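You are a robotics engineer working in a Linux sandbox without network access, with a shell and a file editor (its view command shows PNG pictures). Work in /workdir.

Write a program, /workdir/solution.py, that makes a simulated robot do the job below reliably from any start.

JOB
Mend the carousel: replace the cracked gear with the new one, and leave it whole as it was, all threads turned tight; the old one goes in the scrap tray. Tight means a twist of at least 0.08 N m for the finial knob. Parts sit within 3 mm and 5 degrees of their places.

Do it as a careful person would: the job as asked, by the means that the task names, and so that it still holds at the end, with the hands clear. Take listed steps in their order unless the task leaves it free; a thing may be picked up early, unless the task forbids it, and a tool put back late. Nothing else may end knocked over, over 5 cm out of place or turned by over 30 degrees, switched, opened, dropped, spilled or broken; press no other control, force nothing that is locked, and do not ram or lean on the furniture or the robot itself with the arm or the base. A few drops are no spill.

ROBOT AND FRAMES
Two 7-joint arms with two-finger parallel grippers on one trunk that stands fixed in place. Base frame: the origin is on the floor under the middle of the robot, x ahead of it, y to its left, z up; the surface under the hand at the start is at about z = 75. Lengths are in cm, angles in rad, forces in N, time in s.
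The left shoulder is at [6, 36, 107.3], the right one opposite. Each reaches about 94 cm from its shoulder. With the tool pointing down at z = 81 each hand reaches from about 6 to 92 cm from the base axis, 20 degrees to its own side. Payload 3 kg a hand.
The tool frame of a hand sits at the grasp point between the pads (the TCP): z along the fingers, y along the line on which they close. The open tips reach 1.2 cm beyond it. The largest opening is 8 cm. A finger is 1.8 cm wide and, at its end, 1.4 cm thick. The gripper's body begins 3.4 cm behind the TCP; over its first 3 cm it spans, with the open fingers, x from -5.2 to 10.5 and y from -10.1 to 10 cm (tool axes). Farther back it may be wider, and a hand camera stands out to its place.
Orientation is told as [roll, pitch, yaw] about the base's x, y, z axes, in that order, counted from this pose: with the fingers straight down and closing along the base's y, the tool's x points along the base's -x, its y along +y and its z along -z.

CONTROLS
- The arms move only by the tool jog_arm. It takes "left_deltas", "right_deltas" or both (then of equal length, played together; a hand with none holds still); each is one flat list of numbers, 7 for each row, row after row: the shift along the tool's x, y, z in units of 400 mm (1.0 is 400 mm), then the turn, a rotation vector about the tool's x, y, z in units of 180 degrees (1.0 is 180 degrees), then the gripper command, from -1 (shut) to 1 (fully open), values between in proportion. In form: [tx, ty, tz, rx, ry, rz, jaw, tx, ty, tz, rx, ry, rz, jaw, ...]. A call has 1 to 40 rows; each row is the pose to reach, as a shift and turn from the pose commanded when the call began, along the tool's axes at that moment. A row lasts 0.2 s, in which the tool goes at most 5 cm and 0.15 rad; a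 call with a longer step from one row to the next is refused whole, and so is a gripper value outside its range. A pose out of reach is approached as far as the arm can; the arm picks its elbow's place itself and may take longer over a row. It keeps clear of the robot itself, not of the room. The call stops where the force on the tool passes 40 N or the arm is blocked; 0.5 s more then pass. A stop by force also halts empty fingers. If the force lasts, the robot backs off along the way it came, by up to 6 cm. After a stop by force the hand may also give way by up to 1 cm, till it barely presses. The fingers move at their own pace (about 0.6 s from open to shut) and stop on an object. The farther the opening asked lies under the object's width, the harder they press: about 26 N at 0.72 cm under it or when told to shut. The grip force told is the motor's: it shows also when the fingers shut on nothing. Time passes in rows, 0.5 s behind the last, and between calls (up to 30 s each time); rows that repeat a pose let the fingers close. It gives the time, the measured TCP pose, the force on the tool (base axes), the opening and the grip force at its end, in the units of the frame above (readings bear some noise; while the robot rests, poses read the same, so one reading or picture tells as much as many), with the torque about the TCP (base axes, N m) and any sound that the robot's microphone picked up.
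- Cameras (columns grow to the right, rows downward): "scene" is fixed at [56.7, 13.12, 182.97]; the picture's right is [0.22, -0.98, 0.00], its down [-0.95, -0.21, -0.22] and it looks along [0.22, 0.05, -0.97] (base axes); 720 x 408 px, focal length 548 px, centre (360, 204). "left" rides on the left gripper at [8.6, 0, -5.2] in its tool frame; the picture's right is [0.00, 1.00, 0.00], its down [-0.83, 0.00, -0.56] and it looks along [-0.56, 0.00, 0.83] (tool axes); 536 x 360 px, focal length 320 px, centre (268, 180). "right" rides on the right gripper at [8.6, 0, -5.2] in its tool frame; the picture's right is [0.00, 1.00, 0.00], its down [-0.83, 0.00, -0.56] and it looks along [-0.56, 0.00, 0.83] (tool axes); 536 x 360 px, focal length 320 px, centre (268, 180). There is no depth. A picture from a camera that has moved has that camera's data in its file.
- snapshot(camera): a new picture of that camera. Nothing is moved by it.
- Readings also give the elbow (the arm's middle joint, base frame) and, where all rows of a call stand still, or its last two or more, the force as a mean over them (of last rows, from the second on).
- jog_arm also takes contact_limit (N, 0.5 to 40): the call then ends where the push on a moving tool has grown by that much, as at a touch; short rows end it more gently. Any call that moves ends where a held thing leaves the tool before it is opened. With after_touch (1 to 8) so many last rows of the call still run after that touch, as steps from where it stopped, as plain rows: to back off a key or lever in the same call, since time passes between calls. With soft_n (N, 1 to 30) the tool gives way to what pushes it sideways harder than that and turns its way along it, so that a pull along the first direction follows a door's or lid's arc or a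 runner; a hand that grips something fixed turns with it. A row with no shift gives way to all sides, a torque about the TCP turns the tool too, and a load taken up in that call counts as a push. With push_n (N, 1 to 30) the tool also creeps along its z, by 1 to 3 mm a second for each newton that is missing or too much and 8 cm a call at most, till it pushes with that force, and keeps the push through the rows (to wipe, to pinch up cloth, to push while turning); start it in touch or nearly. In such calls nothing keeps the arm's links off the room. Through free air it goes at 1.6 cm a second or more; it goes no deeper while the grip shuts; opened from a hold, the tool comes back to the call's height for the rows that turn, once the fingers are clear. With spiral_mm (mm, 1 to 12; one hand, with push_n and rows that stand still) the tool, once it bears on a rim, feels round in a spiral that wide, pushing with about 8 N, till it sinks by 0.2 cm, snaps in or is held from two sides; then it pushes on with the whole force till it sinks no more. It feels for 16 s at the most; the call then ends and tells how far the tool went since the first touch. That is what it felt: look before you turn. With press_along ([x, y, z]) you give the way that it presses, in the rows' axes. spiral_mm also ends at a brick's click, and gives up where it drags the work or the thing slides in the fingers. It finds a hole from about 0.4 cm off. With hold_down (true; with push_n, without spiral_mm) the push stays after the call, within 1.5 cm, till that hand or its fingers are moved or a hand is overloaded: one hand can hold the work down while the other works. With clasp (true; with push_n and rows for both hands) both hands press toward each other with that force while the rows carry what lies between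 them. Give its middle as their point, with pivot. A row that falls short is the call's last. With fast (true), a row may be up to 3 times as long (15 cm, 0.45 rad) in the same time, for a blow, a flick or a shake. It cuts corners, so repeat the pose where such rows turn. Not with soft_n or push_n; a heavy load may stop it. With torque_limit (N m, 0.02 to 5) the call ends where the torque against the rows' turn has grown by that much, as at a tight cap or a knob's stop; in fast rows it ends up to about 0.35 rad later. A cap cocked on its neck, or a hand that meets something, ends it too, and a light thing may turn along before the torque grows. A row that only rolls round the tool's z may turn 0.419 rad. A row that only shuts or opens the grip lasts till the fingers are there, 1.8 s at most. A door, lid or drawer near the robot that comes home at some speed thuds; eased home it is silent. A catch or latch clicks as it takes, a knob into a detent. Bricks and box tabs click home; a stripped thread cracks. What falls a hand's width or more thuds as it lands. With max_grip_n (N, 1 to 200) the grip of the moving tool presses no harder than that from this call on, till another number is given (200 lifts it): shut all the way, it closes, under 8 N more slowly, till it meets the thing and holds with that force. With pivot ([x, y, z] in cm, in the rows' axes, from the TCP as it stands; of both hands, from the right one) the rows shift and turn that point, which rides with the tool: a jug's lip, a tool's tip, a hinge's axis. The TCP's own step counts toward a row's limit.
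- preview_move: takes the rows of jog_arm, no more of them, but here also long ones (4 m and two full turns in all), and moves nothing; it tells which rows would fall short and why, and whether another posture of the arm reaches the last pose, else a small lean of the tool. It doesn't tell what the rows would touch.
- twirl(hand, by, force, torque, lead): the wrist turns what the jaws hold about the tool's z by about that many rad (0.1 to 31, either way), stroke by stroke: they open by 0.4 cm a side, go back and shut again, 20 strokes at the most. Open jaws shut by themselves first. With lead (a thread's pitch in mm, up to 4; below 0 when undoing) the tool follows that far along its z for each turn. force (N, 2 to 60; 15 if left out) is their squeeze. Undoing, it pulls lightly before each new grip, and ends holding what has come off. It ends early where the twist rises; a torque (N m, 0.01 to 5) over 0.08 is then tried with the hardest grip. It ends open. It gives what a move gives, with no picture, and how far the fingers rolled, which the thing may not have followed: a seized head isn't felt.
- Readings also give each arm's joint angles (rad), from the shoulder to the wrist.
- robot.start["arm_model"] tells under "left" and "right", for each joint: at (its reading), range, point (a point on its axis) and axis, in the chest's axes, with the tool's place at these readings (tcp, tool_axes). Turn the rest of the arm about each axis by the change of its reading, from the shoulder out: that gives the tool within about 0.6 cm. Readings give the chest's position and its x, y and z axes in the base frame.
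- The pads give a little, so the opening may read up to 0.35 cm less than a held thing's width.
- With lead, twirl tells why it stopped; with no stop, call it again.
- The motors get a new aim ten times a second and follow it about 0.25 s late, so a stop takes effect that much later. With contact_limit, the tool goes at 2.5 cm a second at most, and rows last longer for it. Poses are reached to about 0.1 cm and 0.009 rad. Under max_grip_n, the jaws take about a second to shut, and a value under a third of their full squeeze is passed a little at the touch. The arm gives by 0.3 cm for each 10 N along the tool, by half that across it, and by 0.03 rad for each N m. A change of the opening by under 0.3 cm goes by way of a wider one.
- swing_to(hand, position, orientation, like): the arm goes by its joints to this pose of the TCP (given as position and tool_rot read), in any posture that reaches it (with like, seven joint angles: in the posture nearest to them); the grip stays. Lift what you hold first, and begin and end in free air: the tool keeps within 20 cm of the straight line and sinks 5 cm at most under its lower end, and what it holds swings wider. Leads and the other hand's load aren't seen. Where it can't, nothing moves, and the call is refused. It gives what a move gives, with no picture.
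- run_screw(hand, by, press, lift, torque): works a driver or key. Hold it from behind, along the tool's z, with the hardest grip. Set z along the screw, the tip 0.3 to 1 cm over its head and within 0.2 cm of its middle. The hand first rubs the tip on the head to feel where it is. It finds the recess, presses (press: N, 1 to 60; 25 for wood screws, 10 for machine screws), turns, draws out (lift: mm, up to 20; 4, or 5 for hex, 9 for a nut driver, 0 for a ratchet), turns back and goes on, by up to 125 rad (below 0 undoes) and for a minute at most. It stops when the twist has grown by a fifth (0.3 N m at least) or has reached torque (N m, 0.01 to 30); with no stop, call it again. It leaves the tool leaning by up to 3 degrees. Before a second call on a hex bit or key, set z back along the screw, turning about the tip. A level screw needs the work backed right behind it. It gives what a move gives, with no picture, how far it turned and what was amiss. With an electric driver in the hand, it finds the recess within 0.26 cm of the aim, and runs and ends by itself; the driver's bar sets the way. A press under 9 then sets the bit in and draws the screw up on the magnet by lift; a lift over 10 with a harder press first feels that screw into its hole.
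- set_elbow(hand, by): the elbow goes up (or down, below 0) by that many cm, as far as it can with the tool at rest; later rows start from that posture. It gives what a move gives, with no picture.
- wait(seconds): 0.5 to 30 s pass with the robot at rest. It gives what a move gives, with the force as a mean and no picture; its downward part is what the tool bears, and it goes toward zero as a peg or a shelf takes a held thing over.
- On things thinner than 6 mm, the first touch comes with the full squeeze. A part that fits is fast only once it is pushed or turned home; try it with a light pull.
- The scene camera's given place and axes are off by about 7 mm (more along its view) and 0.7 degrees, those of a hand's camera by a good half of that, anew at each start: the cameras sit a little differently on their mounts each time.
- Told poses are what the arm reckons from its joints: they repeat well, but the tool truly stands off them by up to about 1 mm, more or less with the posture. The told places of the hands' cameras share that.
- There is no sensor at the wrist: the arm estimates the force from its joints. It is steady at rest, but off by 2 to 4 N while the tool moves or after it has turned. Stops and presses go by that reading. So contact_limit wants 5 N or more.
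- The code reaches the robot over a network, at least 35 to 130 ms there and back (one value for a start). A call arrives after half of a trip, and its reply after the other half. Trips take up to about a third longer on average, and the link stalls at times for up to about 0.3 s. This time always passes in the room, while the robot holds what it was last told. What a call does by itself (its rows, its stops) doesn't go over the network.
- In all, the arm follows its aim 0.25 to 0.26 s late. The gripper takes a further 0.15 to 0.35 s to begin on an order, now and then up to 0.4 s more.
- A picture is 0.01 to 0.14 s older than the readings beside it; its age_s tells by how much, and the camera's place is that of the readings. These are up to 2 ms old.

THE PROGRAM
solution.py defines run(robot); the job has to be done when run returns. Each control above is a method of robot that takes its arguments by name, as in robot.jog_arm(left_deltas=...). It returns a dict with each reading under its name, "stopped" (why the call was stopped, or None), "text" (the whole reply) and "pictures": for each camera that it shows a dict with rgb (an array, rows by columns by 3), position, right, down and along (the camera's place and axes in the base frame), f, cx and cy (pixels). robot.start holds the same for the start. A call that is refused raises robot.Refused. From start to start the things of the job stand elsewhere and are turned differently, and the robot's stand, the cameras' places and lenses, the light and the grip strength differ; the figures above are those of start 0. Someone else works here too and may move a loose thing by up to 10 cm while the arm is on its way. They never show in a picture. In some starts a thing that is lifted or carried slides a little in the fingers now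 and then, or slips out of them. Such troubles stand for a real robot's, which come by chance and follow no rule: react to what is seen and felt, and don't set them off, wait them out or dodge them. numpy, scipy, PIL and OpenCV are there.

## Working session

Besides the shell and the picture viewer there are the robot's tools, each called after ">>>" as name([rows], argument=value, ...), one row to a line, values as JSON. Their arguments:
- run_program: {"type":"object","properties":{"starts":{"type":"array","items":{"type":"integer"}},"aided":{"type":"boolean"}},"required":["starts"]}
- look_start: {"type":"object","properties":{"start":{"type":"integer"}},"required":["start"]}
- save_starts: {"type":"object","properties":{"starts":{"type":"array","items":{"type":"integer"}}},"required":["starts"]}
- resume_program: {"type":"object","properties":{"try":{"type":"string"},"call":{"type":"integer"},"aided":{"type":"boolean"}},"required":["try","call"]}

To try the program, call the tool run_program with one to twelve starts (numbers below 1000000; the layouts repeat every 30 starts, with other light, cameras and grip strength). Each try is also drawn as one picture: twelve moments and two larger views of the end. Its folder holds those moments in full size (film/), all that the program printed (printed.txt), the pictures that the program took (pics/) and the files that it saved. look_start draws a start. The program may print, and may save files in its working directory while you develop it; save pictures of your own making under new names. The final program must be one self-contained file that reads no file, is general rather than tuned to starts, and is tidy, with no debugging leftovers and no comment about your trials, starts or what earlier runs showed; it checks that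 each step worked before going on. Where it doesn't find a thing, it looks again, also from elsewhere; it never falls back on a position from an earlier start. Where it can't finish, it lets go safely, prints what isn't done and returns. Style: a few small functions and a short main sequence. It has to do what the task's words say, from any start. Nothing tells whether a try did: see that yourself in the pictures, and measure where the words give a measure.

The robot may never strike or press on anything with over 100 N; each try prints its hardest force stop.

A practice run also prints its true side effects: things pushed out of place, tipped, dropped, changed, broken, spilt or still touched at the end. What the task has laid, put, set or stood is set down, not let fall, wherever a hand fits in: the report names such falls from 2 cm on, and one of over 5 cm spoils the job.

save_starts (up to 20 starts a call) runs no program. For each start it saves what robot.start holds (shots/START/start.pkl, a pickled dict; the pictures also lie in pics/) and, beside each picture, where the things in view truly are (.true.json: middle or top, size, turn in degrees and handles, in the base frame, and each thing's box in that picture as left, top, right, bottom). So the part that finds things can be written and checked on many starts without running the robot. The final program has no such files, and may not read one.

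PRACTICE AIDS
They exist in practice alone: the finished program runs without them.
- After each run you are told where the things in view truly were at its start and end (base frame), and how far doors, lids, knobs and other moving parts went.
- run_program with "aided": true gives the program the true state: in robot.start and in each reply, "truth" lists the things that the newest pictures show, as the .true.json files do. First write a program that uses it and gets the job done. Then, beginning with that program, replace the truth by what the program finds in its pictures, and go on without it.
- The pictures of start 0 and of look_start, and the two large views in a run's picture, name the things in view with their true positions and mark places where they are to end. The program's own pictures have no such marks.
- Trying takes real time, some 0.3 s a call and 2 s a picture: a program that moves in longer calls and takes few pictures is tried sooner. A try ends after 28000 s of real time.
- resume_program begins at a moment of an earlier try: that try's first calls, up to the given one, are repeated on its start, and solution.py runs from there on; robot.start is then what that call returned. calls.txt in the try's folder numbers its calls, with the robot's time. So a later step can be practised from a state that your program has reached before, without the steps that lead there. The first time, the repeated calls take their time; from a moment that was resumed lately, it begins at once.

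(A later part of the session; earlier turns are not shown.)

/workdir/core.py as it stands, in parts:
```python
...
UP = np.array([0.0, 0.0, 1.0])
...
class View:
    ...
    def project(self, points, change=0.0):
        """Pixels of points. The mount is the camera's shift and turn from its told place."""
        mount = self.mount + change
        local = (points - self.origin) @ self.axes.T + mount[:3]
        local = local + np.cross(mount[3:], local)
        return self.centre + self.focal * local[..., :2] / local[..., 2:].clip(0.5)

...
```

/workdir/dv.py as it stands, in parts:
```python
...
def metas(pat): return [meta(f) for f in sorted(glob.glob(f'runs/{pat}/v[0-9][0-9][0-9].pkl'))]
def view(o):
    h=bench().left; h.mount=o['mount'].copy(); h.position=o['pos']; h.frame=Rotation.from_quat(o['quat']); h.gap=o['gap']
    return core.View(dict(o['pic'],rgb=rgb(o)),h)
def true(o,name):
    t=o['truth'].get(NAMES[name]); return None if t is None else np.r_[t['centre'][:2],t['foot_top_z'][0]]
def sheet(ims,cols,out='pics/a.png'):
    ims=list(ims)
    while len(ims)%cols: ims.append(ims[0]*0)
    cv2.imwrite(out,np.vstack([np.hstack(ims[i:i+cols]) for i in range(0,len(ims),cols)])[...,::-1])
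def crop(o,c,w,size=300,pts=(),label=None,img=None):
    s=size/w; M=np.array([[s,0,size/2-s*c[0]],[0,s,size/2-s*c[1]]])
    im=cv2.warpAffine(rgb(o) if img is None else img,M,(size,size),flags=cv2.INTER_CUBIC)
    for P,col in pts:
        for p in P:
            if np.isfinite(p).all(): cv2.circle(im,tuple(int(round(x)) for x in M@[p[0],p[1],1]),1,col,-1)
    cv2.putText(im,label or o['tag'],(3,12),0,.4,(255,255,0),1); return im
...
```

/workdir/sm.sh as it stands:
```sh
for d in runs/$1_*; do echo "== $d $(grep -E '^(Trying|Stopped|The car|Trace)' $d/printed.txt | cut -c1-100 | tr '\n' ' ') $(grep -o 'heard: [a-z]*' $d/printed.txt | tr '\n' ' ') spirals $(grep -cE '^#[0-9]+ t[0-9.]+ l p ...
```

>>> run_program(starts=[1,7,13,19,24,2,3,8,15,21,22,25], aided=true)

```text
start 1: the program ran to its end; ended at 837 s after 439 calls; force stops 0; side effects: none; picture: runs/033_start1/film.png
truly, at the start (base frame, cm): carousel base middle [84.8, 22.1, 82.2], turned -122.0 degrees; base lid middle [84.8, 22.1, 78.6], turned -122.0 degrees; car platform middle [84.8, 22.1, 82.8], turned -122.0 degrees; striped canopy middle [84.8, 22.1, 86.5], turned -122.0 degrees; new gear middle [71.6, 44.0, 75.9], turned -139.0 degrees; finial knob middle [84.8, 22.1, 89.8], turned -122.0 degrees; scrap tray top [80.1, -1.4, 75.4], turned -72.0 degrees
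truly, at the end (base frame, cm): carousel base middle [84.8, 22.0, 82.2], turned -147.0 degrees; base lid middle [84.7, 22.0, 78.6], turned -149.0 degrees; car platform middle [84.7, 22.0, 82.8], turned -148.0 degrees; striped canopy middle [84.7, 22.0, 86.5], turned 178.0 degrees; finial knob middle [84.8, 22.0, 89.8], turned -162.0 degrees; cracked gear middle [80.0, -1.5, 76.3], turned -163.0 degrees; scrap tray top [80.1, -1.5, 75.4], turned -72.0 degrees

start 7: the program ran to its end; ended at 804 s after 410 calls; force stops 0; side effects: none; picture: runs/033_start7/film.png
truly, at the start (base frame, cm): carousel base middle [74.7, 20.0, 82.2], turned -97.0 degrees; base lid middle [74.7, 20.0, 78.6], turned -97.0 degrees; car platform middle [74.7, 20.0, 82.8], turned -97.0 degrees; striped canopy middle [74.7, 20.0, 86.5], turned -97.0 degrees; new gear middle [72.7, -1.1, 75.9], turned -72.0 degrees; finial knob middle [74.7, 20.0, 89.8], turned -97.0 degrees; scrap tray top [83.0, 2.0, 75.4], turned 177.0 degrees
truly, at the end (base frame, cm): carousel base middle [74.7, 20.0, 82.2], turned -97.0 degrees; base lid middle [74.7, 20.0, 78.6], turned -98.0 degrees; car platform middle [74.7, 20.1, 82.8], turned -97.0 degrees; striped canopy middle [74.7, 20.0, 86.5], turned -97.0 degrees; finial knob middle [74.7, 20.0, 89.8], turned -104.0 degrees; cracked gear middle [82.9, 1.9, 76.3], turned -159.0 degrees; scrap tray top [83.0, 2.0, 75.4], turned 177.0 degrees

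start 13: the program ran to its end; ended at 1002 s after 513 calls; force stops 0; side effects: none; picture: runs/033_start13/film.png
truly, at the start (base frame, cm): carousel base middle [80.9, 10.0, 82.2], turned -101.0 degrees; base lid middle [80.9, 10.0, 78.6], turned -101.0 degrees; car platform middle [80.9, 10.0, 82.8], turned -101.0 degrees; striped canopy middle [80.9, 10.0, 86.5], turned -101.0 degrees; new gear middle [84.0, 23.1, 75.9], turned 90.0 degrees; finial knob middle [80.9, 10.0, 89.8], turned -101.0 degrees; scrap tray top [83.6, -13.1, 75.4], turned -98.0 degrees
truly, at the end (base frame, cm): carousel base middle [80.9, 10.0, 82.2], turned -105.0 degrees; base lid middle [81.0, 9.9, 78.6], turned -106.0 degrees; car platform middle [81.0, 10.0, 82.8], turned -104.0 degrees; striped canopy middle [81.0, 10.0, 86.5], turned -102.0 degrees; finial knob middle [80.9, 10.0, 89.8], turned -107.0 degrees; cracked gear middle [83.6, -12.9, 76.3], turned -118.0 degrees; scrap tray top [83.6, -13.1, 75.4], turned -98.0 degrees

start 19: the program ran to its end; ended at 973 s after 495 calls; force stops 0; side effects: none; picture: runs/033_start19/film.png
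truly, at the start (base frame, cm): carousel base middle [79.5, 7.9, 82.2], turned -109.0 degrees; base lid middle [79.5, 7.9, 78.6], turned -109.0 degrees; car platform middle [79.5, 7.9, 82.8], turned -109.0 degrees; striped canopy middle [79.5, 7.9, 86.5], turned -109.0 degrees; new gear middle [87.0, -7.7, 75.9], turned -175.0 degrees; finial knob middle [79.5, 7.9, 89.8], turned -109.0 degrees; scrap tray top [70.7, -13.5, 75.4], turned -78.0 degrees; scrap tray middle [70.7, -13.5, 76.5], turned -78.0 degrees
truly, at the end (base frame, cm): carousel base middle [79.6, 7.8, 82.2], turned -110.0 degrees; base lid middle [79.5, 7.8, 78.6], turned -111.0 degrees; car platform middle [79.6, 7.8, 82.8], turned -109.0 degrees; striped canopy middle [79.6, 7.8, 86.5], turned -109.0 degrees; finial knob middle [79.6, 7.8, 89.8], turned -125.0 degrees; cracked gear middle [70.4, -13.5, 76.3], turned -172.0 degrees; scrap tray top [70.7, -13.5, 75.4], turned -78.0 degrees

start 24: the program ran to its end; ended at 968 s after 474 calls; force stops 0; side effects: none; picture: runs/033_start24/film.png
truly, at the start (base frame, cm): carousel base middle [81.0, 11.3, 82.2], turned -129.0 degrees; base lid middle [81.0, 11.3, 78.6], turned -129.0 degrees; car platform middle [81.0, 11.3, 82.8], turned -129.0 degrees; striped canopy middle [81.0, 11.3, 86.5], turned -129.0 degrees; new gear middle [71.0, 29.4, 75.9], turned 144.0 degrees; finial knob middle [81.0, 11.3, 89.8], turned -129.0 degrees; scrap tray top [78.0, -20.3, 75.4], turned -76.0 degrees; scrap tray middle [78.0, -20.3, 76.5], turned -76.0 degrees
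truly, at the end (base frame, cm): carousel base middle [80.9, 11.3, 82.2], turned -131.0 degrees; base lid middle [80.9, 11.3, 78.6], turned -131.0 degrees; car platform middle [80.9, 11.3, 82.8], turned -130.0 degrees; striped canopy middle [80.9, 11.3, 86.5], turned -129.0 degrees; finial knob middle [80.9, 11.3, 89.8], turned -139.0 degrees; cracked gear middle [78.1, -20.4, 76.3], turned 149.0 degrees; scrap tray top [78.0, -20.3, 75.4], turned -76.0 degrees

start 2: the program ran to its end; ended at 882 s after 468 calls; force stops 0; side effects: none; picture: runs/033_start2/film.png
truly, at the start (base frame, cm): carousel base middle [69.0, 5.4, 82.2], turned -135.0 degrees; base lid middle [69.0, 5.4, 78.6], turned -135.0 degrees; car platform middle [69.0, 5.4, 82.8], turned -135.0 degrees; striped canopy middle [69.0, 5.4, 86.5], turned -135.0 degrees; new gear middle [81.1, 4.2, 75.9], turned -137.0 degrees; finial knob middle [69.0, 5.4, 89.8], turned -135.0 degrees; scrap tray top [73.8, -14.6, 75.4], turned -82.0 degrees; leaflet middle [97.3, 21.9, 88.3], turned -92.0 degrees; scrap tray middle [73.8, -14.6, 76.5], turned -82.0 degrees
truly, at the end (base frame, cm): carousel base middle [69.1, 4.6, 82.2], turned -129.0 degrees; base lid middle [69.2, 4.6, 78.6], turned -132.0 degrees; car platform middle [69.2, 4.6, 82.8], turned -130.0 degrees; striped canopy middle [69.2, 4.6, 86.5], turned -133.0 degrees; finial knob middle [60.9, 51.7, 76.0], turned -162.0 degrees; cracked gear middle [73.5, -14.5, 76.3], turned -172.0 degrees; scrap tray top [73.8, -14.6, 75.4], turned -82.0 degrees

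start 3: the program ran to its end; ended at 886 s after 455 calls; force stops 0; side effects: none; picture: runs/033_start3/film.png
truly, at the start (base frame, cm): carousel base middle [78.9, 9.5, 82.2], turned -71.0 degrees; base lid middle [78.9, 9.5, 78.6], turned -71.0 degrees; car platform middle [78.9, 9.5, 82.8], turned -71.0 degrees; striped canopy middle [78.9, 9.5, 86.5], turned -71.0 degrees; new gear middle [84.3, 31.1, 75.9], turned -112.0 degrees; finial knob middle [78.9, 9.5, 89.8], turned -71.0 degrees; scrap tray top [85.7, -20.1, 75.4], turned -55.0 degrees
truly, at the end (base frame, cm): carousel base middle [78.8, 9.5, 82.2], turned -72.0 degrees; base lid middle [78.9, 9.5, 78.6], turned -73.0 degrees; car platform middle [78.8, 9.5, 82.8], turned -71.0 degrees; striped canopy middle [78.8, 9.5, 86.5], turned -71.0 degrees; finial knob middle [78.8, 9.5, 89.8], turned -81.0 degrees; cracked gear middle [85.9, -20.5, 76.3], turned -123.0 degrees; scrap tray top [85.7, -20.1, 75.4], turned -55.0 degrees

start 8: the program ran to its end; ended at 844 s after 430 calls; force stops 0; side effects: none; picture: runs/033_start8/film.png
truly, at the start (base frame, cm): carousel base middle [75.4, 0.6, 82.2], turned -152.0 degrees; base lid middle [75.4, 0.6, 78.6], turned -152.0 degrees; car platform middle [75.4, 0.6, 82.8], turned -152.0 degrees; striped canopy middle [75.4, 0.6, 86.5], turned -152.0 degrees; new gear middle [77.0, 14.1, 75.9], turned 146.0 degrees; finial knob middle [75.4, 0.6, 89.8], turned -152.0 degrees; scrap tray top [74.8, -21.4, 75.4], turned -115.0 degrees; scrap tray middle [74.8, -21.4, 76.5], turned -115.0 degrees
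truly, at the end (base frame, cm): carousel base middle [75.2, 0.7, 82.2], turned -154.0 degrees; base lid middle [75.2, 0.7, 78.6], turned -153.0 degrees; car platform middle [75.2, 0.7, 82.8], turned -152.0 degrees; striped canopy middle [75.2, 0.7, 86.5], turned -152.0 degrees; finial knob middle [75.2, 0.7, 89.8], turned -156.0 degrees; cracked gear middle [74.9, -21.4, 76.3], turned 148.0 degrees; scrap tray top [74.8, -21.4, 75.4], turned -115.0 degrees

start 15: the program ran to its end; ended at 989 s after 521 calls; force stops 0; side effects: none; picture: runs/033_start15/film.png
truly, at the start (base frame, cm): carousel base middle [77.6, 28.7, 82.2], turned -20.0 degrees; base lid middle [77.6, 28.7, 78.6], turned -20.0 degrees; car platform middle [77.6, 28.7, 82.8], turned -20.0 degrees; striped canopy middle [77.6, 28.7, 86.5], turned -20.0 degrees; new gear middle [78.2, 46.5, 75.9], turned -143.0 degrees; finial knob middle [77.6, 28.7, 89.8], turned -20.0 degrees; scrap tray top [83.8, 5.5, 75.4], turned -100.0 degrees; scrap tray middle [83.8, 5.5, 76.5], turned -100.0 degrees
truly, at the end (base frame, cm): carousel base middle [77.5, 28.7, 82.2], turned -20.0 degrees; base lid middle [77.6, 28.7, 78.6], turned -22.0 degrees; car platform middle [77.6, 28.7, 82.8], turned 2.0 degrees; striped canopy middle [77.6, 28.7, 86.5], turned -20.0 degrees; finial knob middle [77.5, 28.7, 89.8], turned -25.0 degrees; cracked gear middle [83.9, 5.5, 76.3], turned -64.0 degrees; scrap tray top [83.8, 5.5, 75.4], turned -100.0 degrees

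start 21: the program ran to its end; ended at 851 s after 418 calls; force stops 0; side effects: none; picture: runs/033_start21/film.png
truly, at the start (base frame, cm): carousel base middle [74.2, 14.7, 82.2], turned -81.0 degrees; base lid middle [74.2, 14.7, 78.6], turned -81.0 degrees; car platform middle [74.2, 14.7, 82.8], turned -81.0 degrees; striped canopy middle [74.2, 14.7, 86.5], turned -81.0 degrees; new gear middle [68.9, 25.3, 75.9], turned 167.0 degrees; finial knob middle [74.2, 14.7, 89.8], turned -81.0 degrees; scrap tray top [70.6, -9.0, 75.4], turned 79.0 degrees; scrap tray middle [70.6, -9.0, 76.5], turned 79.0 degrees
truly, at the end (base frame, cm): carousel base middle [74.3, 14.7, 82.2], turned -81.0 degrees; base lid middle [74.3, 14.6, 78.6], turned -83.0 degrees; car platform middle [74.3, 14.7, 82.8], turned -83.0 degrees; striped canopy middle [74.3, 14.7, 86.5], turned -83.0 degrees; finial knob middle [74.3, 14.7, 89.8], turned -85.0 degrees; cracked gear middle [70.5, -9.0, 76.3], turned -80.0 degrees; scrap tray top [70.6, -9.0, 75.4], turned 79.0 degrees

start 22: the program ran to its end; ended at 858 s after 446 calls; force stops 0; side effects: none; picture: runs/033_start22/film.png
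truly, at the start (base frame, cm): carousel base middle [78.7, 16.2, 82.2], turned -57.0 degrees; base lid middle [78.7, 16.2, 78.6], turned -57.0 degrees; car platform middle [78.7, 16.2, 82.8], turned -57.0 degrees; striped canopy middle [78.7, 16.2, 86.5], turned -57.0 degrees; new gear middle [83.8, 31.7, 75.9], turned 37.0 degrees; finial knob middle [78.7, 16.2, 89.8], turned -57.0 degrees; scrap tray top [72.7, -7.2, 75.4], turned -78.0 degrees; scrap tray middle [72.7, -7.2, 76.5], turned -78.0 degrees
truly, at the end (base frame, cm): carousel base middle [78.7, 16.1, 82.2], turned -58.0 degrees; base lid middle [78.6, 16.1, 78.6], turned -58.0 degrees; car platform middle [78.7, 16.1, 82.8], turned -57.0 degrees; striped canopy middle [78.6, 16.1, 86.5], turned -58.0 degrees; finial knob middle [78.7, 16.1, 89.8], turned -62.0 degrees; cracked gear middle [72.6, -7.5, 76.3], turned -78.0 degrees; scrap tray top [72.7, -7.2, 75.4], turned -78.0 degrees

start 25: the program ran to its end; ended at 938 s after 491 calls; force stops 0; side effects: none; picture: runs/033_start25/film.png
truly, at the start (base frame, cm): carousel base middle [75.0, 15.1, 82.2], turned -130.0 degrees; base lid middle [75.0, 15.1, 78.6], turned -130.0 degrees; car platform middle [75.0, 15.1, 82.8], turned -130.0 degrees; striped canopy middle [75.0, 15.1, 86.5], turned -130.0 degrees; new gear middle [72.5, 29.7, 75.9], turned -104.0 degrees; finial knob middle [75.0, 15.1, 89.8], turned -130.0 degrees; scrap tray top [83.2, -11.8, 75.4], turned -91.0 degrees; scrap tray middle [83.2, -11.8, 76.5], turned -91.0 degrees
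truly, at the end (base frame, cm): carousel base middle [75.0, 14.9, 82.2], turned -131.0 degrees; base lid middle [74.9, 14.9, 78.6], turned -133.0 degrees; car platform middle [74.9, 14.9, 82.8], turned -131.0 degrees; striped canopy middle [74.9, 14.9, 86.5], turned -131.0 degrees; finial knob middle [75.0, 14.9, 89.8], turned -148.0 degrees; cracked gear middle [82.9, -11.9, 76.3], turned 153.0 degrees; scrap tray top [83.2, -11.8, 75.4], turned -91.0 degrees
```

```bash
cd /workdir; bash sm.sh 033; cat lg.sh; cat dv.py
```

```text
== runs/033_start1 The carousel is mended.   spirals 2 nips 3 oor 0
set3 0.59, set7 0.55, put12 0.46, q[ 0.1  1.1  0.2  0.9 -0.2  1.2 -1.6] STOP  rose  ['fingers rolled: 4.468', 'strokes: 3'] 
== runs/033_start13 Trying again: the fingers are empty. Trying again: the green gear has moved. Trying again: the fingers are empty. Trying again: the fingers are empty. The carousel is mended.  heard: thud  spirals 1 nips 1 oor 0
set2 0.18, set5 0.8, put12 0.26, q[ 0.2  1.1  0.3  0.9 -0.2  1.2 -1.6] STOP  rose  ['fingers rolled: 4.451', 'strokes: 3'] 
== runs/033_start15 Trying again: the fingers are empty. Trying again: the platform has moved. Trying again: the fingers are empty. Trying again: the fingers are empty. The carousel is mended.   spirals 1 nips 8 oor 0
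q[-0.1  0.8  0.3  1.4 -0.2  1.  -1.6] STOP  rose  ['fingers rolled: 4.241', 'strokes: 5'] 
== runs/033_start19 The carousel is mended.   spirals 0 nips 8 oor 0
q[ 0.3  1.   0.1  1.  -0.1  1.2 -0.5] STOP  rose  ['fingers rolled: 4.363', 'strokes: 9'] 
== runs/033_start2 Trying again: the fingers are empty. Trying again: the lid has moved. Trying again: the fingers are empty. Trying again: the finial has moved. Trying again: the finial has moved. Trying again: the finial has moved. Trying again: the finial has moved. Trying again: the finial has moved. Trying again: the finial has moved. Trying again: the finial has moved. Stopped because the finial could not be handled. Not done: rebuilding the carousel with the new gear  heard: thud  spirals 4 nips -1 oor 0

== runs/033_start21 The carousel is mended.   spirals 3 nips 3 oor 0
q[ 0.2  0.7  0.1  1.5 -0.1  1.  -0.5] STOP  rose  ['fingers rolled: 4.346', 'strokes: 9'] 
== runs/033_start22 The carousel is mended.   spirals 0 nips 8 oor 0
set1 0.26, put11 0.27, q[ 0.2  0.8  0.1  1.3 -0.1  1.  -0.6] STOP  rose  ['fingers rolled: 4.485', 'strokes: 9'] 
== runs/033_start24 The carousel is mended.   spirals 2 nips 5 oor 0
q[ 0.3  1.   0.   0.9 -0.   1.2 -0.5] STOP  rose  ['fingers rolled: 4.224', 'strokes: 9'] 
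== runs/033_start25 Trying again: the lid has moved. The carousel is mended.   spirals 0 nips 8 oor 0
q[ 0.1  0.7  0.2  1.5 -0.2  1.  -1.6] STOP  rose  ['fingers rolled: 4.171', 'strokes: 3'] 
== runs/033_start3 Trying again: the new gear has moved. The carousel is mended.   spirals 3 nips 2 oor 0
set1 0.24, q[ 0.2  1.   0.3  1.  -0.3  1.2 -1.6] STOP  rose  ['fingers rolled: 4.398', 'strokes: 5'] 
== runs/033_start7 The carousel is mended.   spirals 0 nips 2 oor 0
q[-0.   0.7  0.3  1.5 -0.3  0.9 -1.5] STOP  rose  ['fingers rolled: 4.224', 'strokes: 5'] 
== runs/033_start8 The carousel is mended.   spirals 0 nips 2 oor 0
q[ 0.4  1.   0.1  1.  -0.1  1.2 -0.4] STOP  rose  ['fingers rolled: 4.224', 'strokes: 9'] 
# usage: lg.sh dir [pattern]
sed 's/F\[[^]]*\]//; s/ q\[[^]]*\]//; s/view<//; s/^\(#[0-9]* t[0-9.]* .\) move</\1 /' runs/$1/printed.txt | tr -s ' ' | grep -E "${2:-.}" | cut -c1-${W:-200}
"""dev helpers: load logged views"""
import pickle, glob, os, re, sys, numpy as np, cv2, importlib
import core
from core import *
np.set_printoptions(suppress=True, precision=2, linewidth=200)
NAMES={'base':'carousel base','cracked gear':'cracked gear','new gear':'new gear','green gear':'green drive gear','lid':'base lid','platform':'car platform','canopy':'striped canopy','finial':'finial knob','tray':'scrap tray'}
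class R:
    start=pickle.load(open('/workdir/shots/0/start.pkl','rb'))
def bench(): return core.Bench(R)
def parts(): return {p.name:p for p in bench().things}
def meta(f):
    o=pickle.load(open(f,'rb')); o['f']=f; o['n']=int(re.search(r'v(\d+)\.pkl',f)[1]); o['dir']=os.path.dirname(f); o['tag']=o['dir'].replace('runs/','').replace('_start','_')+'#%d'%o['n']; return o
def rgb(o):
    k=sorted(glob.glob(o['dir']+'/v[0-9][0-9][0-9].pkl')).index(o['f'])
    fs=sorted((f for f in glob.glob(o['dir']+'/pics/*.png') if '/000_' not in f),key=lambda f:int(os.path.basename(f).split('_')[0]))
    return cv2.imread(fs[k])[...,::-1].copy()
def metas(pat): return [meta(f) for f in sorted(glob.glob(f'runs/{pat}/v[0-9][0-9][0-9].pkl'))]
def view(o):
    h=bench().left; h.mount=o['mount'].copy(); h.position=o['pos']; h.frame=Rotation.from_quat(o['quat']); h.gap=o['gap']
    return core.View(dict(o['pic'],rgb=rgb(o)),h)
def true(o,name):
    t=o['truth'].get(NAMES[name]); return None if t is None else np.r_[t['centre'][:2],t['foot_top_z'][0]]
def sheet(ims,cols,out='pics/a.png'):
    ims=list(ims)
    while len(ims)%cols: ims.append(ims[0]*0)
    cv2.imwrite(out,np.vstack([np.hstack(ims[i:i+cols]) for i in range(0,len(ims),cols)])[...,::-1])
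def crop(o,c,w,size=300,pts=(),label=None,img=None):
    s=size/w; M=np.array([[s,0,size/2-s*c[0]],[0,s,size/2-s*c[1]]])
    im=cv2.warpAffine(rgb(o) if img is None else img,M,(size,size),flags=cv2.INTER_CUBIC)
    for P,col in pts:
        for p in P:
            if np.isfinite(p).all(): cv2.circle(im,tuple(int(round(x)) for x in M@[p[0],p[1],1]),1,col,-1)
    cv2.putText(im,label or o['tag'],(3,12),0,.4,(255,255,0),1); return im
def whole(o,sc=.5,img=None,label=None):
    im=cv2.resize((rgb(o) if img is None else img),None,fx=sc,fy=sc,interpolation=cv2.INTER_AREA); cv2.putText(im,label or o['tag'],(3,12),0,.4,(255,255,0),1); return im
```

```bash
cd /workdir && grep "snap" runs/033_start1/printed.txt | sed 's/view<//' | cut -c1-170 | awk '{print}' | sed -n '12,100p' | sed 's/ true//g; s/foot //g'
```

```text
#39 snap look<confirm<locate tray [80.1, -1.4] 75.0 y-72 t0 | base [84.8, 22.1] 75.0 y-122 t0
#42 snap look<confirm<locate new gear [71.6, 44.0] 75.0 y-139 t0 | base [84.8, 22.1] 75.0 y-122 t0
#45 snap look<confirm<locate canopy [84.8, 22.1] 84.4 y-122 t0 | base [84.8, 22.1] 75.0 y-122 t0
#49 snap grasp<handle<move_carousel canopy [84.8, 22.1] 84.4 y-122 t0 | base [84.8, 22.1] 75.0 y-122 t0
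#59 snap look<confirm<locate canopy [83.4, 22.4] 84.4 y-122 t0 | base [83.4, 22.4] 75.0 y-122 t0
#63 snap grasp<handle<take_apart finial [83.4, 22.4] 88.7 y-122 t0 | base [83.4, 22.4] 75.0 y-122 t0
#119 snap look<confirm<locate canopy [83.6, 22.3] 84.4 y-115 t0 | base [83.6, 22.3] 75.0 y-116 t0
#123 snap grasp<handle<take_apart canopy [83.6, 22.3] 84.4 y-115 t0 | base [83.6, 22.3] 75.0 y-116 t0
#137 snap look<confirm<locate platform [83.5, 22.3] 79.7 y-115 t0 | base [83.6, 22.3] 75.0 y-116 t0
#141 snap grasp<handle<take_apart platform [83.5, 22.3] 79.7 y-115 t0 | base [83.6, 22.3] 75.0 y-116 t0
#153 snap look<confirm<locate lid [83.5, 22.2] 77.6 y-116 t0 | base [83.5, 22.2] 75.0 y-115 t0
#157 snap grasp<handle<take_apart lid [83.5, 22.2] 77.6 y-116 t0 | base [83.5, 22.2] 75.0 y-115 t0
#169 snap look<confirm<locate green gear [83.6, 22.1] 77.2 y-115 t0 | base [83.6, 22.1] 75.0 y-115 t0
#173 snap grasp<handle<take_apart green gear [83.6, 22.1] 77.2 y-115 t0 | base [83.6, 22.1] 75.0 y-115 t0
#185 snap look<confirm<locate base [83.6, 21.9] 75.0 y-115 t0 | base [83.6, 21.9] 75.0 y-115 t0
#188 snap look<confirm<locate tray [80.1, -1.4] 75.0 y-72 t0 | base [83.6, 21.9] 75.0 y-115 t0
#191 snap look<confirm<locate cracked gear [81.1, 21.0] 76.0 y-115 t0 | base [83.6, 21.9] 75.0 y-115 t0
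#195 snap grasp<handle<remove_gear cracked gear [81.1, 21.0] 76.0 y-115 t0 | base [83.6, 21.9] 75.0 y-115 t0
#209 snap look<confirm<locate tray [80.1, -1.5] 75.0 y-72 t0 | base [83.8, 21.8] 75.0 y-114 t0
#212 snap look<confirm<locate cracked gear [80.0, -1.5] 75.4 y-163 t0 | base [83.8, 21.8] 75.0 y-114 t0
#215 snap look<confirm<locate base [83.8, 21.8] 75.0 y-114 t0 | base [83.8, 21.8] 75.0 y-114 t0
#218 snap look<confirm<locate new gear [71.6, 44.0] 75.0 y-139 t0 | base [83.8, 21.8] 75.0 y-114 t0
#222 snap grasp<handle<rebuild new gear [71.6, 44.0] 75.0 y-139 t0 | base [83.8, 21.8] 75.0 y-114 t0
#240 snap look<confirm<locate base [83.7, 21.8] 75.0 y-114 t0 | base [83.7, 21.8] 75.0 y-114 t0
#243 snap look<confirm<locate green gear [72.6, 51.5] 75.0 y-54 t0 | base [83.7, 21.8] 75.0 y-114 t0
#247 snap grasp<handle<rebuild green gear [72.6, 51.5] 75.0 y-54 t0 | base [83.7, 21.8] 75.0 y-114 t0
#267 snap look<confirm<locate base [83.8, 21.7] 75.0 y-114 t0 | base [83.8, 21.7] 75.0 y-114 t0
#270 snap look<confirm<locate lid [70.6, 31.0] 75.0 y-110 t0 | base [83.8, 21.7] 75.0 y-114 t0
#274 snap grasp<handle<rebuild lid [70.6, 31.0] 75.0 y-110 t0 | base [83.8, 21.7] 75.0 y-114 t0
#295 snap look<confirm<locate lid [83.7, 21.7] 77.6 y-116 t0 | base [83.8, 21.7] 75.0 y-114 t0
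#298 snap look<confirm<locate platform [71.1, 12.0] 75.0 y-125 t0 | base [83.8, 21.7] 75.0 y-114 t0
#302 snap grasp<handle<rebuild platform [71.1, 12.0] 75.0 y-125 t0 | base [83.8, 21.7] 75.0 y-114 t0
#319 snap look<confirm<locate platform [83.8, 21.6] 79.7 y-115 t0 | base [83.8, 21.7] 75.0 y-114 t0
#322 snap look<confirm<locate canopy [82.5, 38.5] 75.0 y-152 t0 | base [83.8, 21.7] 75.0 y-114 t0
#326 snap grasp<handle<rebuild canopy [82.5, 38.5] 75.0 y-152 t0 | base [83.8, 21.7] 75.0 y-114 t0
#346 snap look<confirm<locate canopy [83.8, 21.7] 84.4 y-149 t0 | base [83.8, 21.7] 75.0 y-114 t0
#349 snap look<confirm<locate finial [68.6, 55.1] 75.0 y-85 t0 | base [83.8, 21.7] 75.0 y-114 t0
#353 snap grasp<handle<rebuild finial [68.6, 55.1] 75.0 y-85 t0 | base [83.8, 21.7] 75.0 y-114 t0
#361 snap screw<handle<rebuild finial [83.9, 21.6] 92.2 y124 t0 | base [83.8, 21.7] 75.0 y-114 t0
#399 snap tighten finial [83.9, 21.5] 88.7 y-112 t0 | base [83.9, 21.5] 75.0 y-118 t0
#406 snap tighten finial [83.9, 21.5] 88.7 y-125 t0 | base [83.9, 21.5] 75.0 y-118 t0
#413 snap tighten finial [83.9, 21.5] 88.7 y-133 t0 | base [83.9, 21.5] 75.0 y-118 t0
#420 snap tighten finial [83.9, 21.5] 88.7 y-144 t0 | base [83.9, 21.5] 75.0 y-129 t0
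#424 snap look<confirm<locate canopy [83.9, 21.5] 84.4 y-164 t0 | base [83.9, 21.5] 75.0 y-129 t0
#428 snap grasp<handle<move_carousel canopy [83.9, 21.5] 84.4 y-164 t0 | base [83.9, 21.5] 75.0 y-129 t0
#438 snap look<confirm<locate canopy [84.7, 22.0] 84.4 y178 t0 | base [84.8, 22.0] 75.0 y-147 t0
```

```bash
cd /workdir && W=220 bash lg.sh 033_start2 | awk '/finial true/{f=1} f' | grep -n "" | sed -n '1,1p' >/dev/null; W=220 bash lg.sh 033_start2 | grep -B22 -A14 -m1 "the finial has moved"
```

```text
#383 t741.1 l grasp<handle<rebuild p[63.52 49.81 79.62] gap 3.77 g0.0 
#385 snap grasp<handle<rebuild finial true [63.5, 50.0] foot 75.0 y-93 t0 | base true [69.1, 4.6] foot 75.0 y-129 t0
 fit finial [63.47 49.88 75. ] d [-0.05 0.05 0. ] ang [0. 0. 0.] share 0.85 err [-0.03 -0.12]
#386 t745.0 l grasp<handle<rebuild p[63.45 49.93 76.42] gap 3.77 g0.0 
#387 t746.4 l jaws<grasp<handle<rebuild p[63.45 49.95 76.38] gap 2.34 g28.5 
#388 t749.4 l level<carry<screw p[63.37 49.95 90.39] gap 0.0 g22.1 STOP stopped in row 12 (left hand): the held thing left the tool 
Trying again: the fingers are empty.
#389 t750.8 l jaws<recover<handle<rebuild p[63.45 49.89 90.47] gap 3.8 g0.0 
#390 t752.0 l level<rise<look p[63.45 49.9 93.52] gap 3.8 g0.0 
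#391 t756.4 l travel<look<confirm p[65.26 3.37 93.55] gap 7.98 g0.1 
#393 snap look<confirm<locate canopy true [69.2, 4.6] foot 84.4 y-133 t0 | base true [69.1, 4.6] foot 75.0 y-129 t0
 sight canopy [[69.0, 4.5]] max 0.76
 fit canopy [69.09 4.5 84.4 ] d [ 0.09 -0. 0. ] ang [-12.8 0. 0. ] share 1.00 err [-0.11 -0.1 ]
 fit axle [69.02 4.51 75. ] d [-0.06 0.02 0. ] ang [0. 0. 0.] share 1.00 err [-0.08 -0.09]
#394 t761.7 l travel<look<confirm p[61.41 46.33 93.57] gap 7.98 g0.1 
#396 snap look<confirm<locate finial true [60.9, 51.7] foot 75.0 y-162 t180 | base true [69.1, 4.6] foot 75.0 y-129 t0
 sight finial [[61.0, 51.5]] max 1.19
 fit finial [60.78 51.63 75. ] d [-0.22 0.13 0. ] ang [0. 0. 0.] share 1.00 err [-0.12 -0.07]
#397 t765.3 l travel<grasp<handle p[60.77 51.56 93.5 ] gap 3.87 g0.1 
#398 t768.1 l grasp<handle<rebuild p[60.79 51.65 79.69] gap 3.87 g0.0 
#400 snap grasp<handle<rebuild finial true [60.9, 51.7] foot 75.0 y-162 t180 | base true [69.1, 4.6] foot 75.0 y-129 t0
 fit finial [60.53 50.94 75. ] d [-0.25 -0.69 0. ] ang [0. 0. 0.] share 0.44 err [-0.37 -0.76]
Trying again: the finial has moved.
#401 t771.4 l level<rise<look p[60.72 51.64 93.5 ] gap 3.87 g0.2 
#402 t775.2 l travel<look<confirm p[65.13 3.22 93.4 ] gap 7.98 g0.0 
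#404 snap look<confirm<locate canopy true [69.2, 4.6] foot 84.4 y-133 t0 | base true [69.1, 4.6] foot 75.0 y-129 t0
 sight canopy [[69.0, 4.5]] max 0.76
 fit canopy [69.09 4.54 84.4 ] d [0.09 0.04 0. ] ang [-12.8 0. 0. ] share 1.00 err [-0.11 -0.06]
 fit axle [69.03 4.55 75. ] d [-0.06 0.01 0. ] ang [0. 0. 0.] share 1.00 err [-0.07 -0.05]
#405 t780.0 l travel<look<confirm p[58.84 48.14 93.39] gap 7.98 g0.1 
#407 snap look<confirm<locate finial true [60.9, 51.7] foot 75.0 y-162 t180 | base true [69.1, 4.6] foot 75.0 y-129 t0
 sight finial [[61.0, 51.5]] max 1.20
 fit finial [60.86 51.57 75. ] d [-0.14 0.07 0. ] ang [0. 0. 0.] share 1.00 err [-0.04 -0.13]
#408 t783.7 l travel<grasp<handle p[60.95 51.54 93.43] gap 3.85 g0.1 
#409 t785.7 l grasp<handle<rebuild p[60.88 51.59 79.58] gap 3.85 g0.0 
#411 snap grasp<handle<rebuild finial true [60.9, 51.7] foot 75.0 y-162 t180 | base true [69.1, 4.6] foot 75.0 y-129 t0
 fit finial [60.54 50.98 75. ] d [-0.32 -0.59 0. ] ang [0. 0. 0.] share 0.44 err [-0.36 -0.72]
```

```bash
cd /workdir && for d in $(grep -l "held thing left" runs/*/printed.txt); do r=$(dirname $d | sed 's/runs.//'); echo "== $r"; W=230 bash lg.sh $r | grep -E "held thing left|heard|snap" | grep -A2 -E "held thing left" | grep -v "^--" | sed 's/ | base.*//; s/STOP stopped in//; s/(left hand): the held thing left the tool//; s/snap look<confirm<locate//' ; done 2>&1 | cut -c1-170 | tail -90
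```

```text
== 024_start1
#153 t252.3 l level<carry<set_down p[84.51 21.99 92.8 ] gap 0.0 g31.9  row 12  
#158 snap look
#161 snap look
== 026_start2
#192 t355.8 l level<carry<put_on p[80.92 4.2 85.05] gap 0.0 g21.9  row 8  
#197 snap look<locate<handle new gear true [81.2, 4.2] foot 75.0 y-136 t0
#201 snap grasp<handle<refit new gear true [81.2, 4.2] foot 75.0 y-136 t0
== 033_start13
#192 t409.1 l press<touch<_touch2 p[73.36 20.44 78.73] gap 0.0 g28.3  row 19  
#197  green gear true [72.3, 20.3] foot 75.0 y-107 t0
#201 snap grasp<handle<take_apart green gear true [78.7, 22.8] foot 75.0 y-108 t0
#220 t450.7 l press<touch<_touch2 p[73.27 20.42 90.94] gap 0.0 g28.2  row 13  ['heard: thud']
#225  green gear true [71.7, 19.8] foot 75.0 y-134 t0
#229 snap grasp<handle<take_apart green gear true [71.7, 19.8] foot 75.0 y-134 t0
#401 t772.0 l level<carry<put_on p[75.84 31.91 90.95] gap 0.0 g27.4  row 11  
#406  platform true [80.5, 10.0] foot 79.7 y-98 t0
#409  canopy true [75.5, 32.5] foot 75.0 y-79 t0
== 033_start15
#321 t628.0 l level<carry<put_on p[70.72 2.85 95.53] gap 0.0 g19.7  row 12  
#325  lid true [78.0, 28.8] foot 77.6 y-17 t0
#328  platform true [70.7, 3.2] foot 75.0 y-21 t0
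#387 t741.9 l level<carry<screw p[69.26 50.09 84.26] gap 0.0 g19.6  row 8  
#392  canopy true [78.0, 28.8] foot 84.4 y-15 t0
#395  finial true [69.3, 50.0] foot 75.0 y16 t0
== 033_start2
#388 t749.4 l level<carry<screw p[63.37 49.95 90.39] gap 0.0 g22.1  row 12  
#393  canopy true [69.2, 4.6] foot 84.4 y-133 t0
#396  finial true [60.9, 51.7] foot 75.0 y-162 t180
```

```bash
cd /workdir && cat > t21.py <<'E'
from dv import *
ms={o['n']:o for o in metas('033_start2')}
ims=[]
for n in (381,385,396,400):
    o=ms[n]; v=view(o); t=true(o,'finial'); c=v.project(t+UP)
    ims.append(crop(o,c,90 if n in(381,396) else 160,size=330))
sheet(ims,4)
E
python t21.py
```

```text
(no output)
```

View /workdir/pics/a.png

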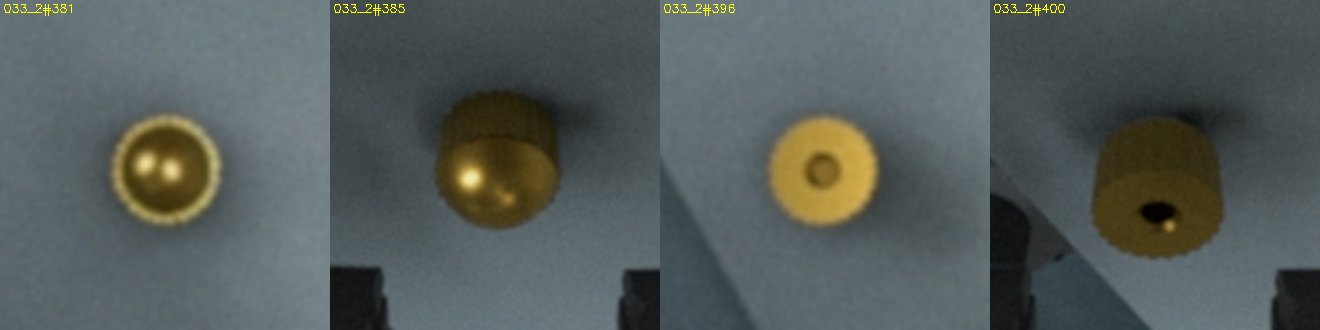

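```bash
cd /workdir && for d in $(grep -l "fingers are empty" runs/03*/printed.txt runs/02[6-9]*/printed.txt); do r=$(dirname $d | sed 's/runs.//'); echo "== $r"; W=230 bash lg.sh $r | grep -vE "^ (fit|sight|TOUCH)" | awk '/fingers are empty/{print prev2; print prev; k=2} /snap/&&k>0{print "      ",$0;k--} {prev2=prev; prev=$0}' | sed 's/ | base.*//; s/STOP stopped in//; s/(left hand): the held thing left the tool/LEFT/; s/snap look<confirm<locate//' ; done 2>&1 | cut -c1-150; grep -c . runs/031*/printed.txt | wc -l
```

```text
== 033_start13
#191 t404.5 l press<touch<_touch2 p[73.36 20.49 87.12] gap 1.7 g35.7 
#192 t409.1 l press<touch<_touch2 p[73.36 20.44 78.73] gap 0.0 g28.3  row 19 LEFT 
       #197  green gear true [72.3, 20.3] foot 75.0 y-107 t0
       #201 snap grasp<handle<take_apart green gear true [78.7, 22.8] foot 75.0 y-108 t0
#219 t447.6 l travel<carry<set_down p[73.25 20.54 95.46] gap 1.66 g36.1 
#220 t450.7 l press<touch<_touch2 p[73.27 20.42 90.94] gap 0.0 g28.2  row 13 LEFT ['heard: thud']
       #225  green gear true [71.7, 19.8] foot 75.0 y-134 t0
       #229 snap grasp<handle<take_apart green gear true [71.7, 19.8] foot 75.0 y-134 t0
#400 t769.4 l jaws<grasp<handle<rebuild p[75.9 31.83 79.31] gap 2.3 g36.3 
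#401 t772.0 l level<carry<put_on p[75.84 31.91 90.95] gap 0.0 g27.4  row 11 LEFT 
       #406  platform true [80.5, 10.0] foot 79.7 y-98 t0
       #409  canopy true [75.5, 32.5] foot 75.0 y-79 t0
== 033_start15
#127 t253.2 l jaws<grasp<handle<take_apart p[77.78 28.66 84.11] gap 2.35 g24.9 
#128 t255.8 l level<carry<set_down p[77.73 28.64 95.49] gap 0.55 g25.5 
       #132 snap look<recover<handle platform true [77.9, 28.8] foot 79.7 y-4 t0
       #135  platform true [77.9, 28.8] foot 79.7 y-4 t0
#320 t624.6 l jaws<grasp<handle<rebuild p[70.75 2.83 79.43] gap 2.35 g25.2 
#321 t628.0 l level<carry<put_on p[70.72 2.85 95.53] gap 0.0 g19.7  row 12 LEFT 
       #325  lid true [78.0, 28.8] foot 77.6 y-17 t0
       #328  platform true [70.7, 3.2] foot 75.0 y-21 t0
#386 t739.7 l jaws<grasp<handle<rebuild p[69.16 50.14 76.31] gap 2.31 g25.1 
#387 t741.9 l level<carry<screw p[69.26 50.09 84.26] gap 0.0 g19.6  row 8 LEFT 
       #392  canopy true [78.0, 28.8] foot 84.4 y-15 t0
       #395  finial true [69.3, 50.0] foot 75.0 y16 t0
== 033_start2
#160 t323.5 l level<carry<set_down p[68.79 4.93 95.54] gap 1.72 g27.6 
#161 t325.6 l travel<carry<set_down p[79.47 17. 95.49] gap 0.0 g19.5 ['heard: thud']
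       #165  green gear true [76.8, 13.8] foot 75.0 y-131 t0
       #168 snap look<locate<handle green gear true [76.8, 13.8] foot 75.0 y-131 t0
#387 t746.4 l jaws<grasp<handle<rebuild p[63.45 49.95 76.38] gap 2.34 g28.5 
#388 t749.4 l level<carry<screw p[63.37 49.95 90.39] gap 0.0 g22.1  row 12 LEFT 
       #393  canopy true [69.2, 4.6] foot 84.4 y-133 t0
       #396  finial true [60.9, 51.7] foot 75.0 y-162 t180
== 026_start2
#191 t353.5 l jaws<grasp<handle<refit p[80.93 4.21 77.01] gap 1.25 g28.3 
#192 t355.8 l level<carry<put_on p[80.92 4.2 85.05] gap 0.0 g21.9  row 8 LEFT 
       #197 snap look<locate<handle new gear true [81.2, 4.2] foot 75.0 y-136 t0
       #201 snap grasp<handle<refit new gear true [81.2, 4.2] foot 75.0 y-136 t0
== 029_start2
#251 t490.2 l level<carry<put_on p[79.36 16.34 95.46] gap 1.72 g28.0 
#252 t492.3 l travel<carry<put_on p[68.71 4.99 95.46] gap 0.0 g21.0 ['heard: thud']
       #256 snap look<recover<handle green gear true [84.5, 21.7] foot 75.0 y-118 t0
       #259  base true [68.9, 5.1] foot 75.0 y-119 t0
12
```

View /workdir/runs/033_start13/film.png

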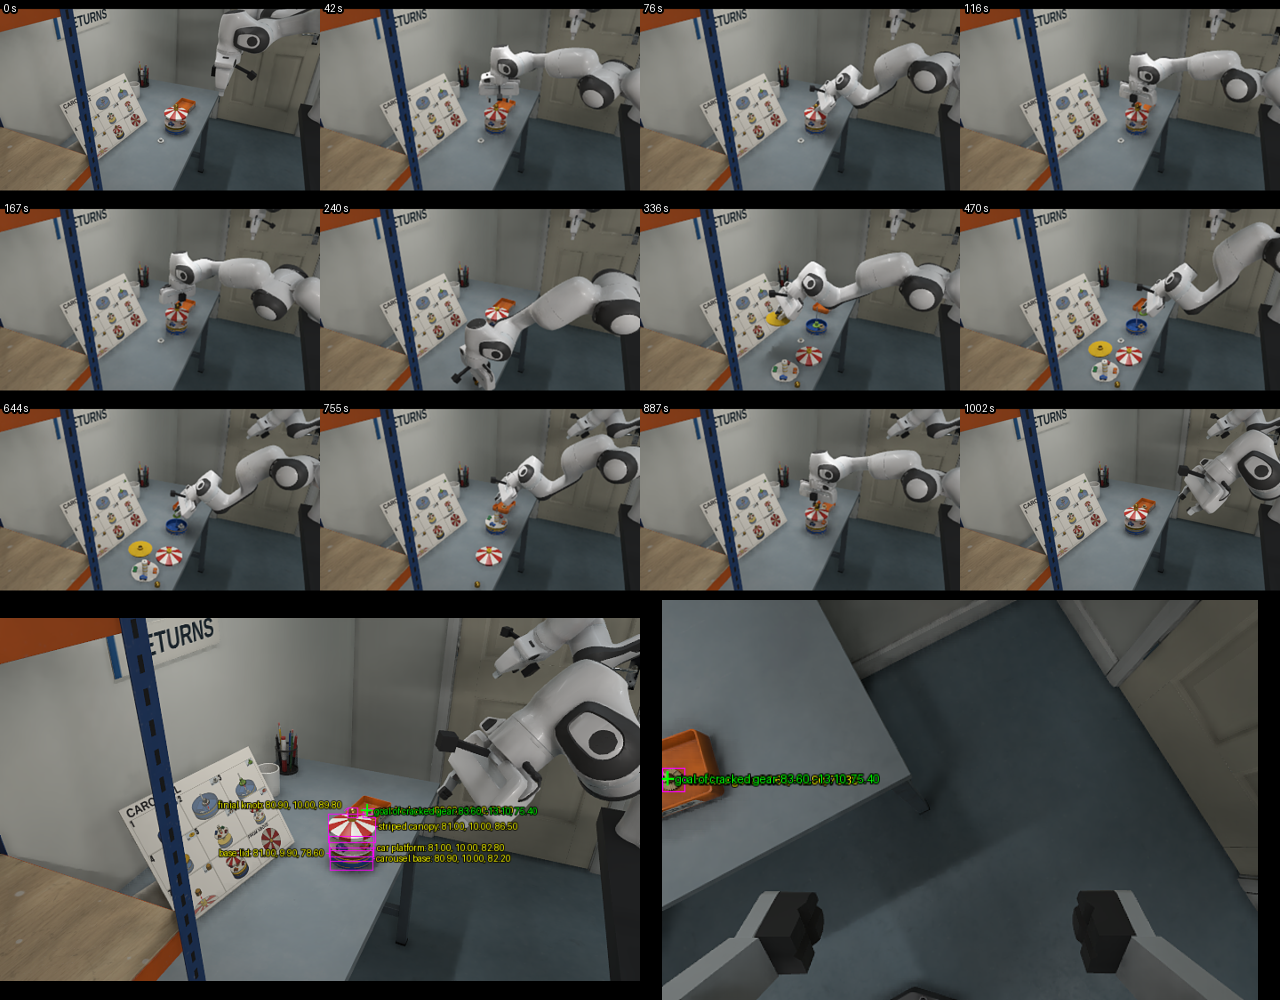

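```bash
cd /workdir && for s in 19 22 25 15 24 21; do echo "== $s"; grep -E "snap view<tighten|twirl<tighten" runs/033_start$s/printed.txt | sed 's/.*finial true \[[^]]*\] foot/f/; s/ t0 | base true \[[^]]*\] foot 75.0/ b/; s/ t0//; s/.*twirl<tighten.*STOP/TW/' | tr '\n' ';'; echo; grep "jaws<stroke<tighten" runs/033_start$s/printed.txt | head -1 | cut -c1-140; done; W=200; grep -E "tighten" runs/033_start22/printed.txt | sed -n 1,16p | cut -c1-160
```

```text
== 19
f 88.7 y-110 b y-111;f 88.7 y-124 b y-111;f 88.7 y-126 b y-111;f 88.7 y-126 b y-112;f 88.7 y-126 b y-112;f 88.7 y-126 b y-112;f 88.7 y-126 b y-112;f 88.7 y-126 b y-112;f 88.7 y-126 b y-112;TW the twist at the wrist rose to the torque asked for ['fingers rolled: 0.035', 'strokes: 2'];
#420 t869.5 l jaws<stroke<tighten p[79.25  7.81 90.02] F[ 3.5  4.4 -4.8] gap 2.33 g27.2 q[ 0.2  1.   0.4  1.  -0.3  1.2 -2.2]  
== 22
f 88.7 y-43 b y-57;f 88.7 y-57 b y-57;f 88.7 y-61 b y-57;f 88.7 y-61 b y-57;f 88.7 y-61 b y-57;f 88.7 y-62 b y-58;f 88.7 y-62 b y-58;f 88.7 y-62 b y-58;f 88.7 y-62 b y-58;TW the twist at the wrist rose to the torque asked for ['fingers rolled: 0.035', 'strokes: 2'];
#385 t777.0 l jaws<stroke<tighten p[78.65 16.16 90.18] F[-0.5 -3.2  4. ] gap 2.32 g34.7 q[-0.   0.9  0.4  1.3 -0.3  1.1 -2.2]  
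== 25
f 88.7 y-129 b y-131;f 88.7 y-143 b y-131;f 88.7 y-149 b y-131;f 88.7 y-149 b y-131;f 88.7 y-149 b y-131;f 88.7 y-149 b y-131;f 88.7 y-149 b y-131;f 88.7 y-149 b y-131;f 88.7 y-149 b y-132;TW the twist at the wrist rose to the torque asked for ['fingers rolled: 0.035', 'strokes: 2'];
#416 t830.2 l jaws<stroke<tighten p[74.76 14.94 90.07] F[-0.7 -1.1  2.3] gap 2.34 g30.3 q[ 0.   0.7  0.4  1.5 -0.3  1.  -2.2]  
== 15
f 88.7 y-6 b y-20;f 88.7 y-19 b y-20;f 88.7 y-25 b y-20;f 88.7 y-25 b y-20;f 88.7 y-25 b y-20;f 88.7 y-25 b y-20;f 88.7 y-25 b y-20;f 88.7 y-25 b y-20;f 88.7 y-26 b y-20;TW the twist at the wrist rose to the torque asked for ['fingers rolled: 0.035', 'strokes: 2'];
#446 t884.7 l jaws<stroke<tighten p[78.22 28.76 90.01] F[ 2.6 -8.8 -5.3] gap 2.33 g24.5 q[-0.2  0.8  0.4  1.4 -0.3  1.  -2.2]  
== 24
f 88.7 y-115 b y-126;f 88.7 y-129 b y-126;f 88.7 y-134 b y-126;f 88.7 y-134 b y-127;f 88.7 y-135 b y-127;f 88.7 y-145 b y-137;
#420 t902.7 l jaws<stroke<tighten p[80.83 11.24 90.33] F[-3.4  5.5 -6.7] gap 2.27 g35.0 q[ 0.2  1.   0.3  0.9 -0.3  1.2 -2.2]  
== 21
f 88.7 y-68 b y-84;f 88.7 y-82 b y-84;f 88.7 y-89 b y-84;f 88.7 y-96 b y-92;
#379 t797.5 l jaws<stroke<tighten p[74.64 14.23 90.15] F[-6.  -3.7 15. ] gap 2.31 g29.6 q[ 0.   0.7  0.4  1.5 -0.3  1.  -2.2]  
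#382 t774.4 l roll<face<tighten p[78.64 16.15 90.18] F[ 1.  -3.3  4.2] gap 3.53 g0.2 q[-0.   0.9  0.4  1.3 -0.3  1.1 -2.2]  
#384 snap view<tighten finial true [78.6, 16.2] foot 88.7 y-43 t0 | base true [78.6, 16.2] foot 75.0 y-57 t0
#385 t777.0 l jaws<stroke<tighten p[78.65 16.16 90.18] F[-0.5 -3.2  4. ] gap 2.32 g34.7 q[-0.   0.9  0.4  1.3 -0.3  1.1 -2.2]  
#386 t778.1 l roll<stroke<tighten p[78.65 16.16 90.18] F[-2.  -3.5  9.2] gap 2.32 g33.7 q[-0.   0.9  0.4  1.3 -0.3  1.1 -2.2]  
#387 t779.0 l roll<stroke<tighten p[78.66 16.16 90.17] F[-1.5 -3.7 10.4] gap 2.32 g33.5 q[-0.   0.9  0.4  1.2 -0.4  1.1 -2.4]  
#388 t780.6 l jaws<stroke<tighten p[78.65 16.16 90.16] F[-0.3 -3.3  4.6] gap 3.42 g0.1 q[-0.   0.9  0.4  1.3 -0.4  1.1 -2.4]  
#389 t781.7 l roll<stroke<tighten p[78.63 16.11 90.15] F[ 0.8 -3.7  4.1] gap 3.42 g0.1 q[-0.   0.9  0.4  1.3 -0.3  1.1 -2.2]  
#391 snap view<tighten finial true [78.6, 16.2] foot 88.7 y-57 t0 | base true [78.6, 16.2] foot 75.0 y-57 t0
#392 t784.5 l jaws<stroke<tighten p[78.62 16.11 90.13] F[-1.6 -1.8  4.3] gap 2.3 g34.0 q[-0.   0.9  0.4  1.3 -0.3  1.1 -2.2]  
#393 t785.7 l roll<stroke<tighten p[78.62 16.11 90.13] F[-3.  -1.3  9.4] gap 2.3 g34.6 q[-0.   0.9  0.4  1.3 -0.3  1.1 -2.2]  
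#394 t786.5 l roll<stroke<tighten p[78.61 16.12 90.1 ] F[-1.6 -3.4  8.1] gap 2.3 g33.4 q[-0.   0.9  0.4  1.3 -0.4  1.1 -2.4]  
#395 t788.2 l jaws<stroke<tighten p[78.6  16.12 90.09] F[ 1.1 -4.5  3.9] gap 3.39 g0.0 q[-0.   0.9  0.4  1.3 -0.4  1.1 -2.4]  
#396 t789.6 l roll<stroke<tighten p[78.62 16.14 90.1 ] F[-1.4 -4.5  3.7] gap 3.39 g0.0 q[-0.   0.9  0.4  1.3 -0.3  1.1 -2.2]  
#398 snap view<tighten finial true [78.6, 16.2] foot 88.7 y-61 t0 | base true [78.6, 16.2] foot 75.0 y-57 t0
#399 t792.2 l jaws<stroke<tighten p[78.62 16.11 90.09] F[-1.6 -5.1  5.1] gap 2.3 g33.9 q[-0.   0.9  0.4  1.3 -0.3  1.1 -2.2]  
#400 t793.4 l roll<stroke<tighten p[78.62 16.11 90.09] F[-3.9 -3.8 10.6] gap 2.3 g34.0 q[-0.   0.9  0.4  1.3 -0.3  1.1 -2.2]  
```

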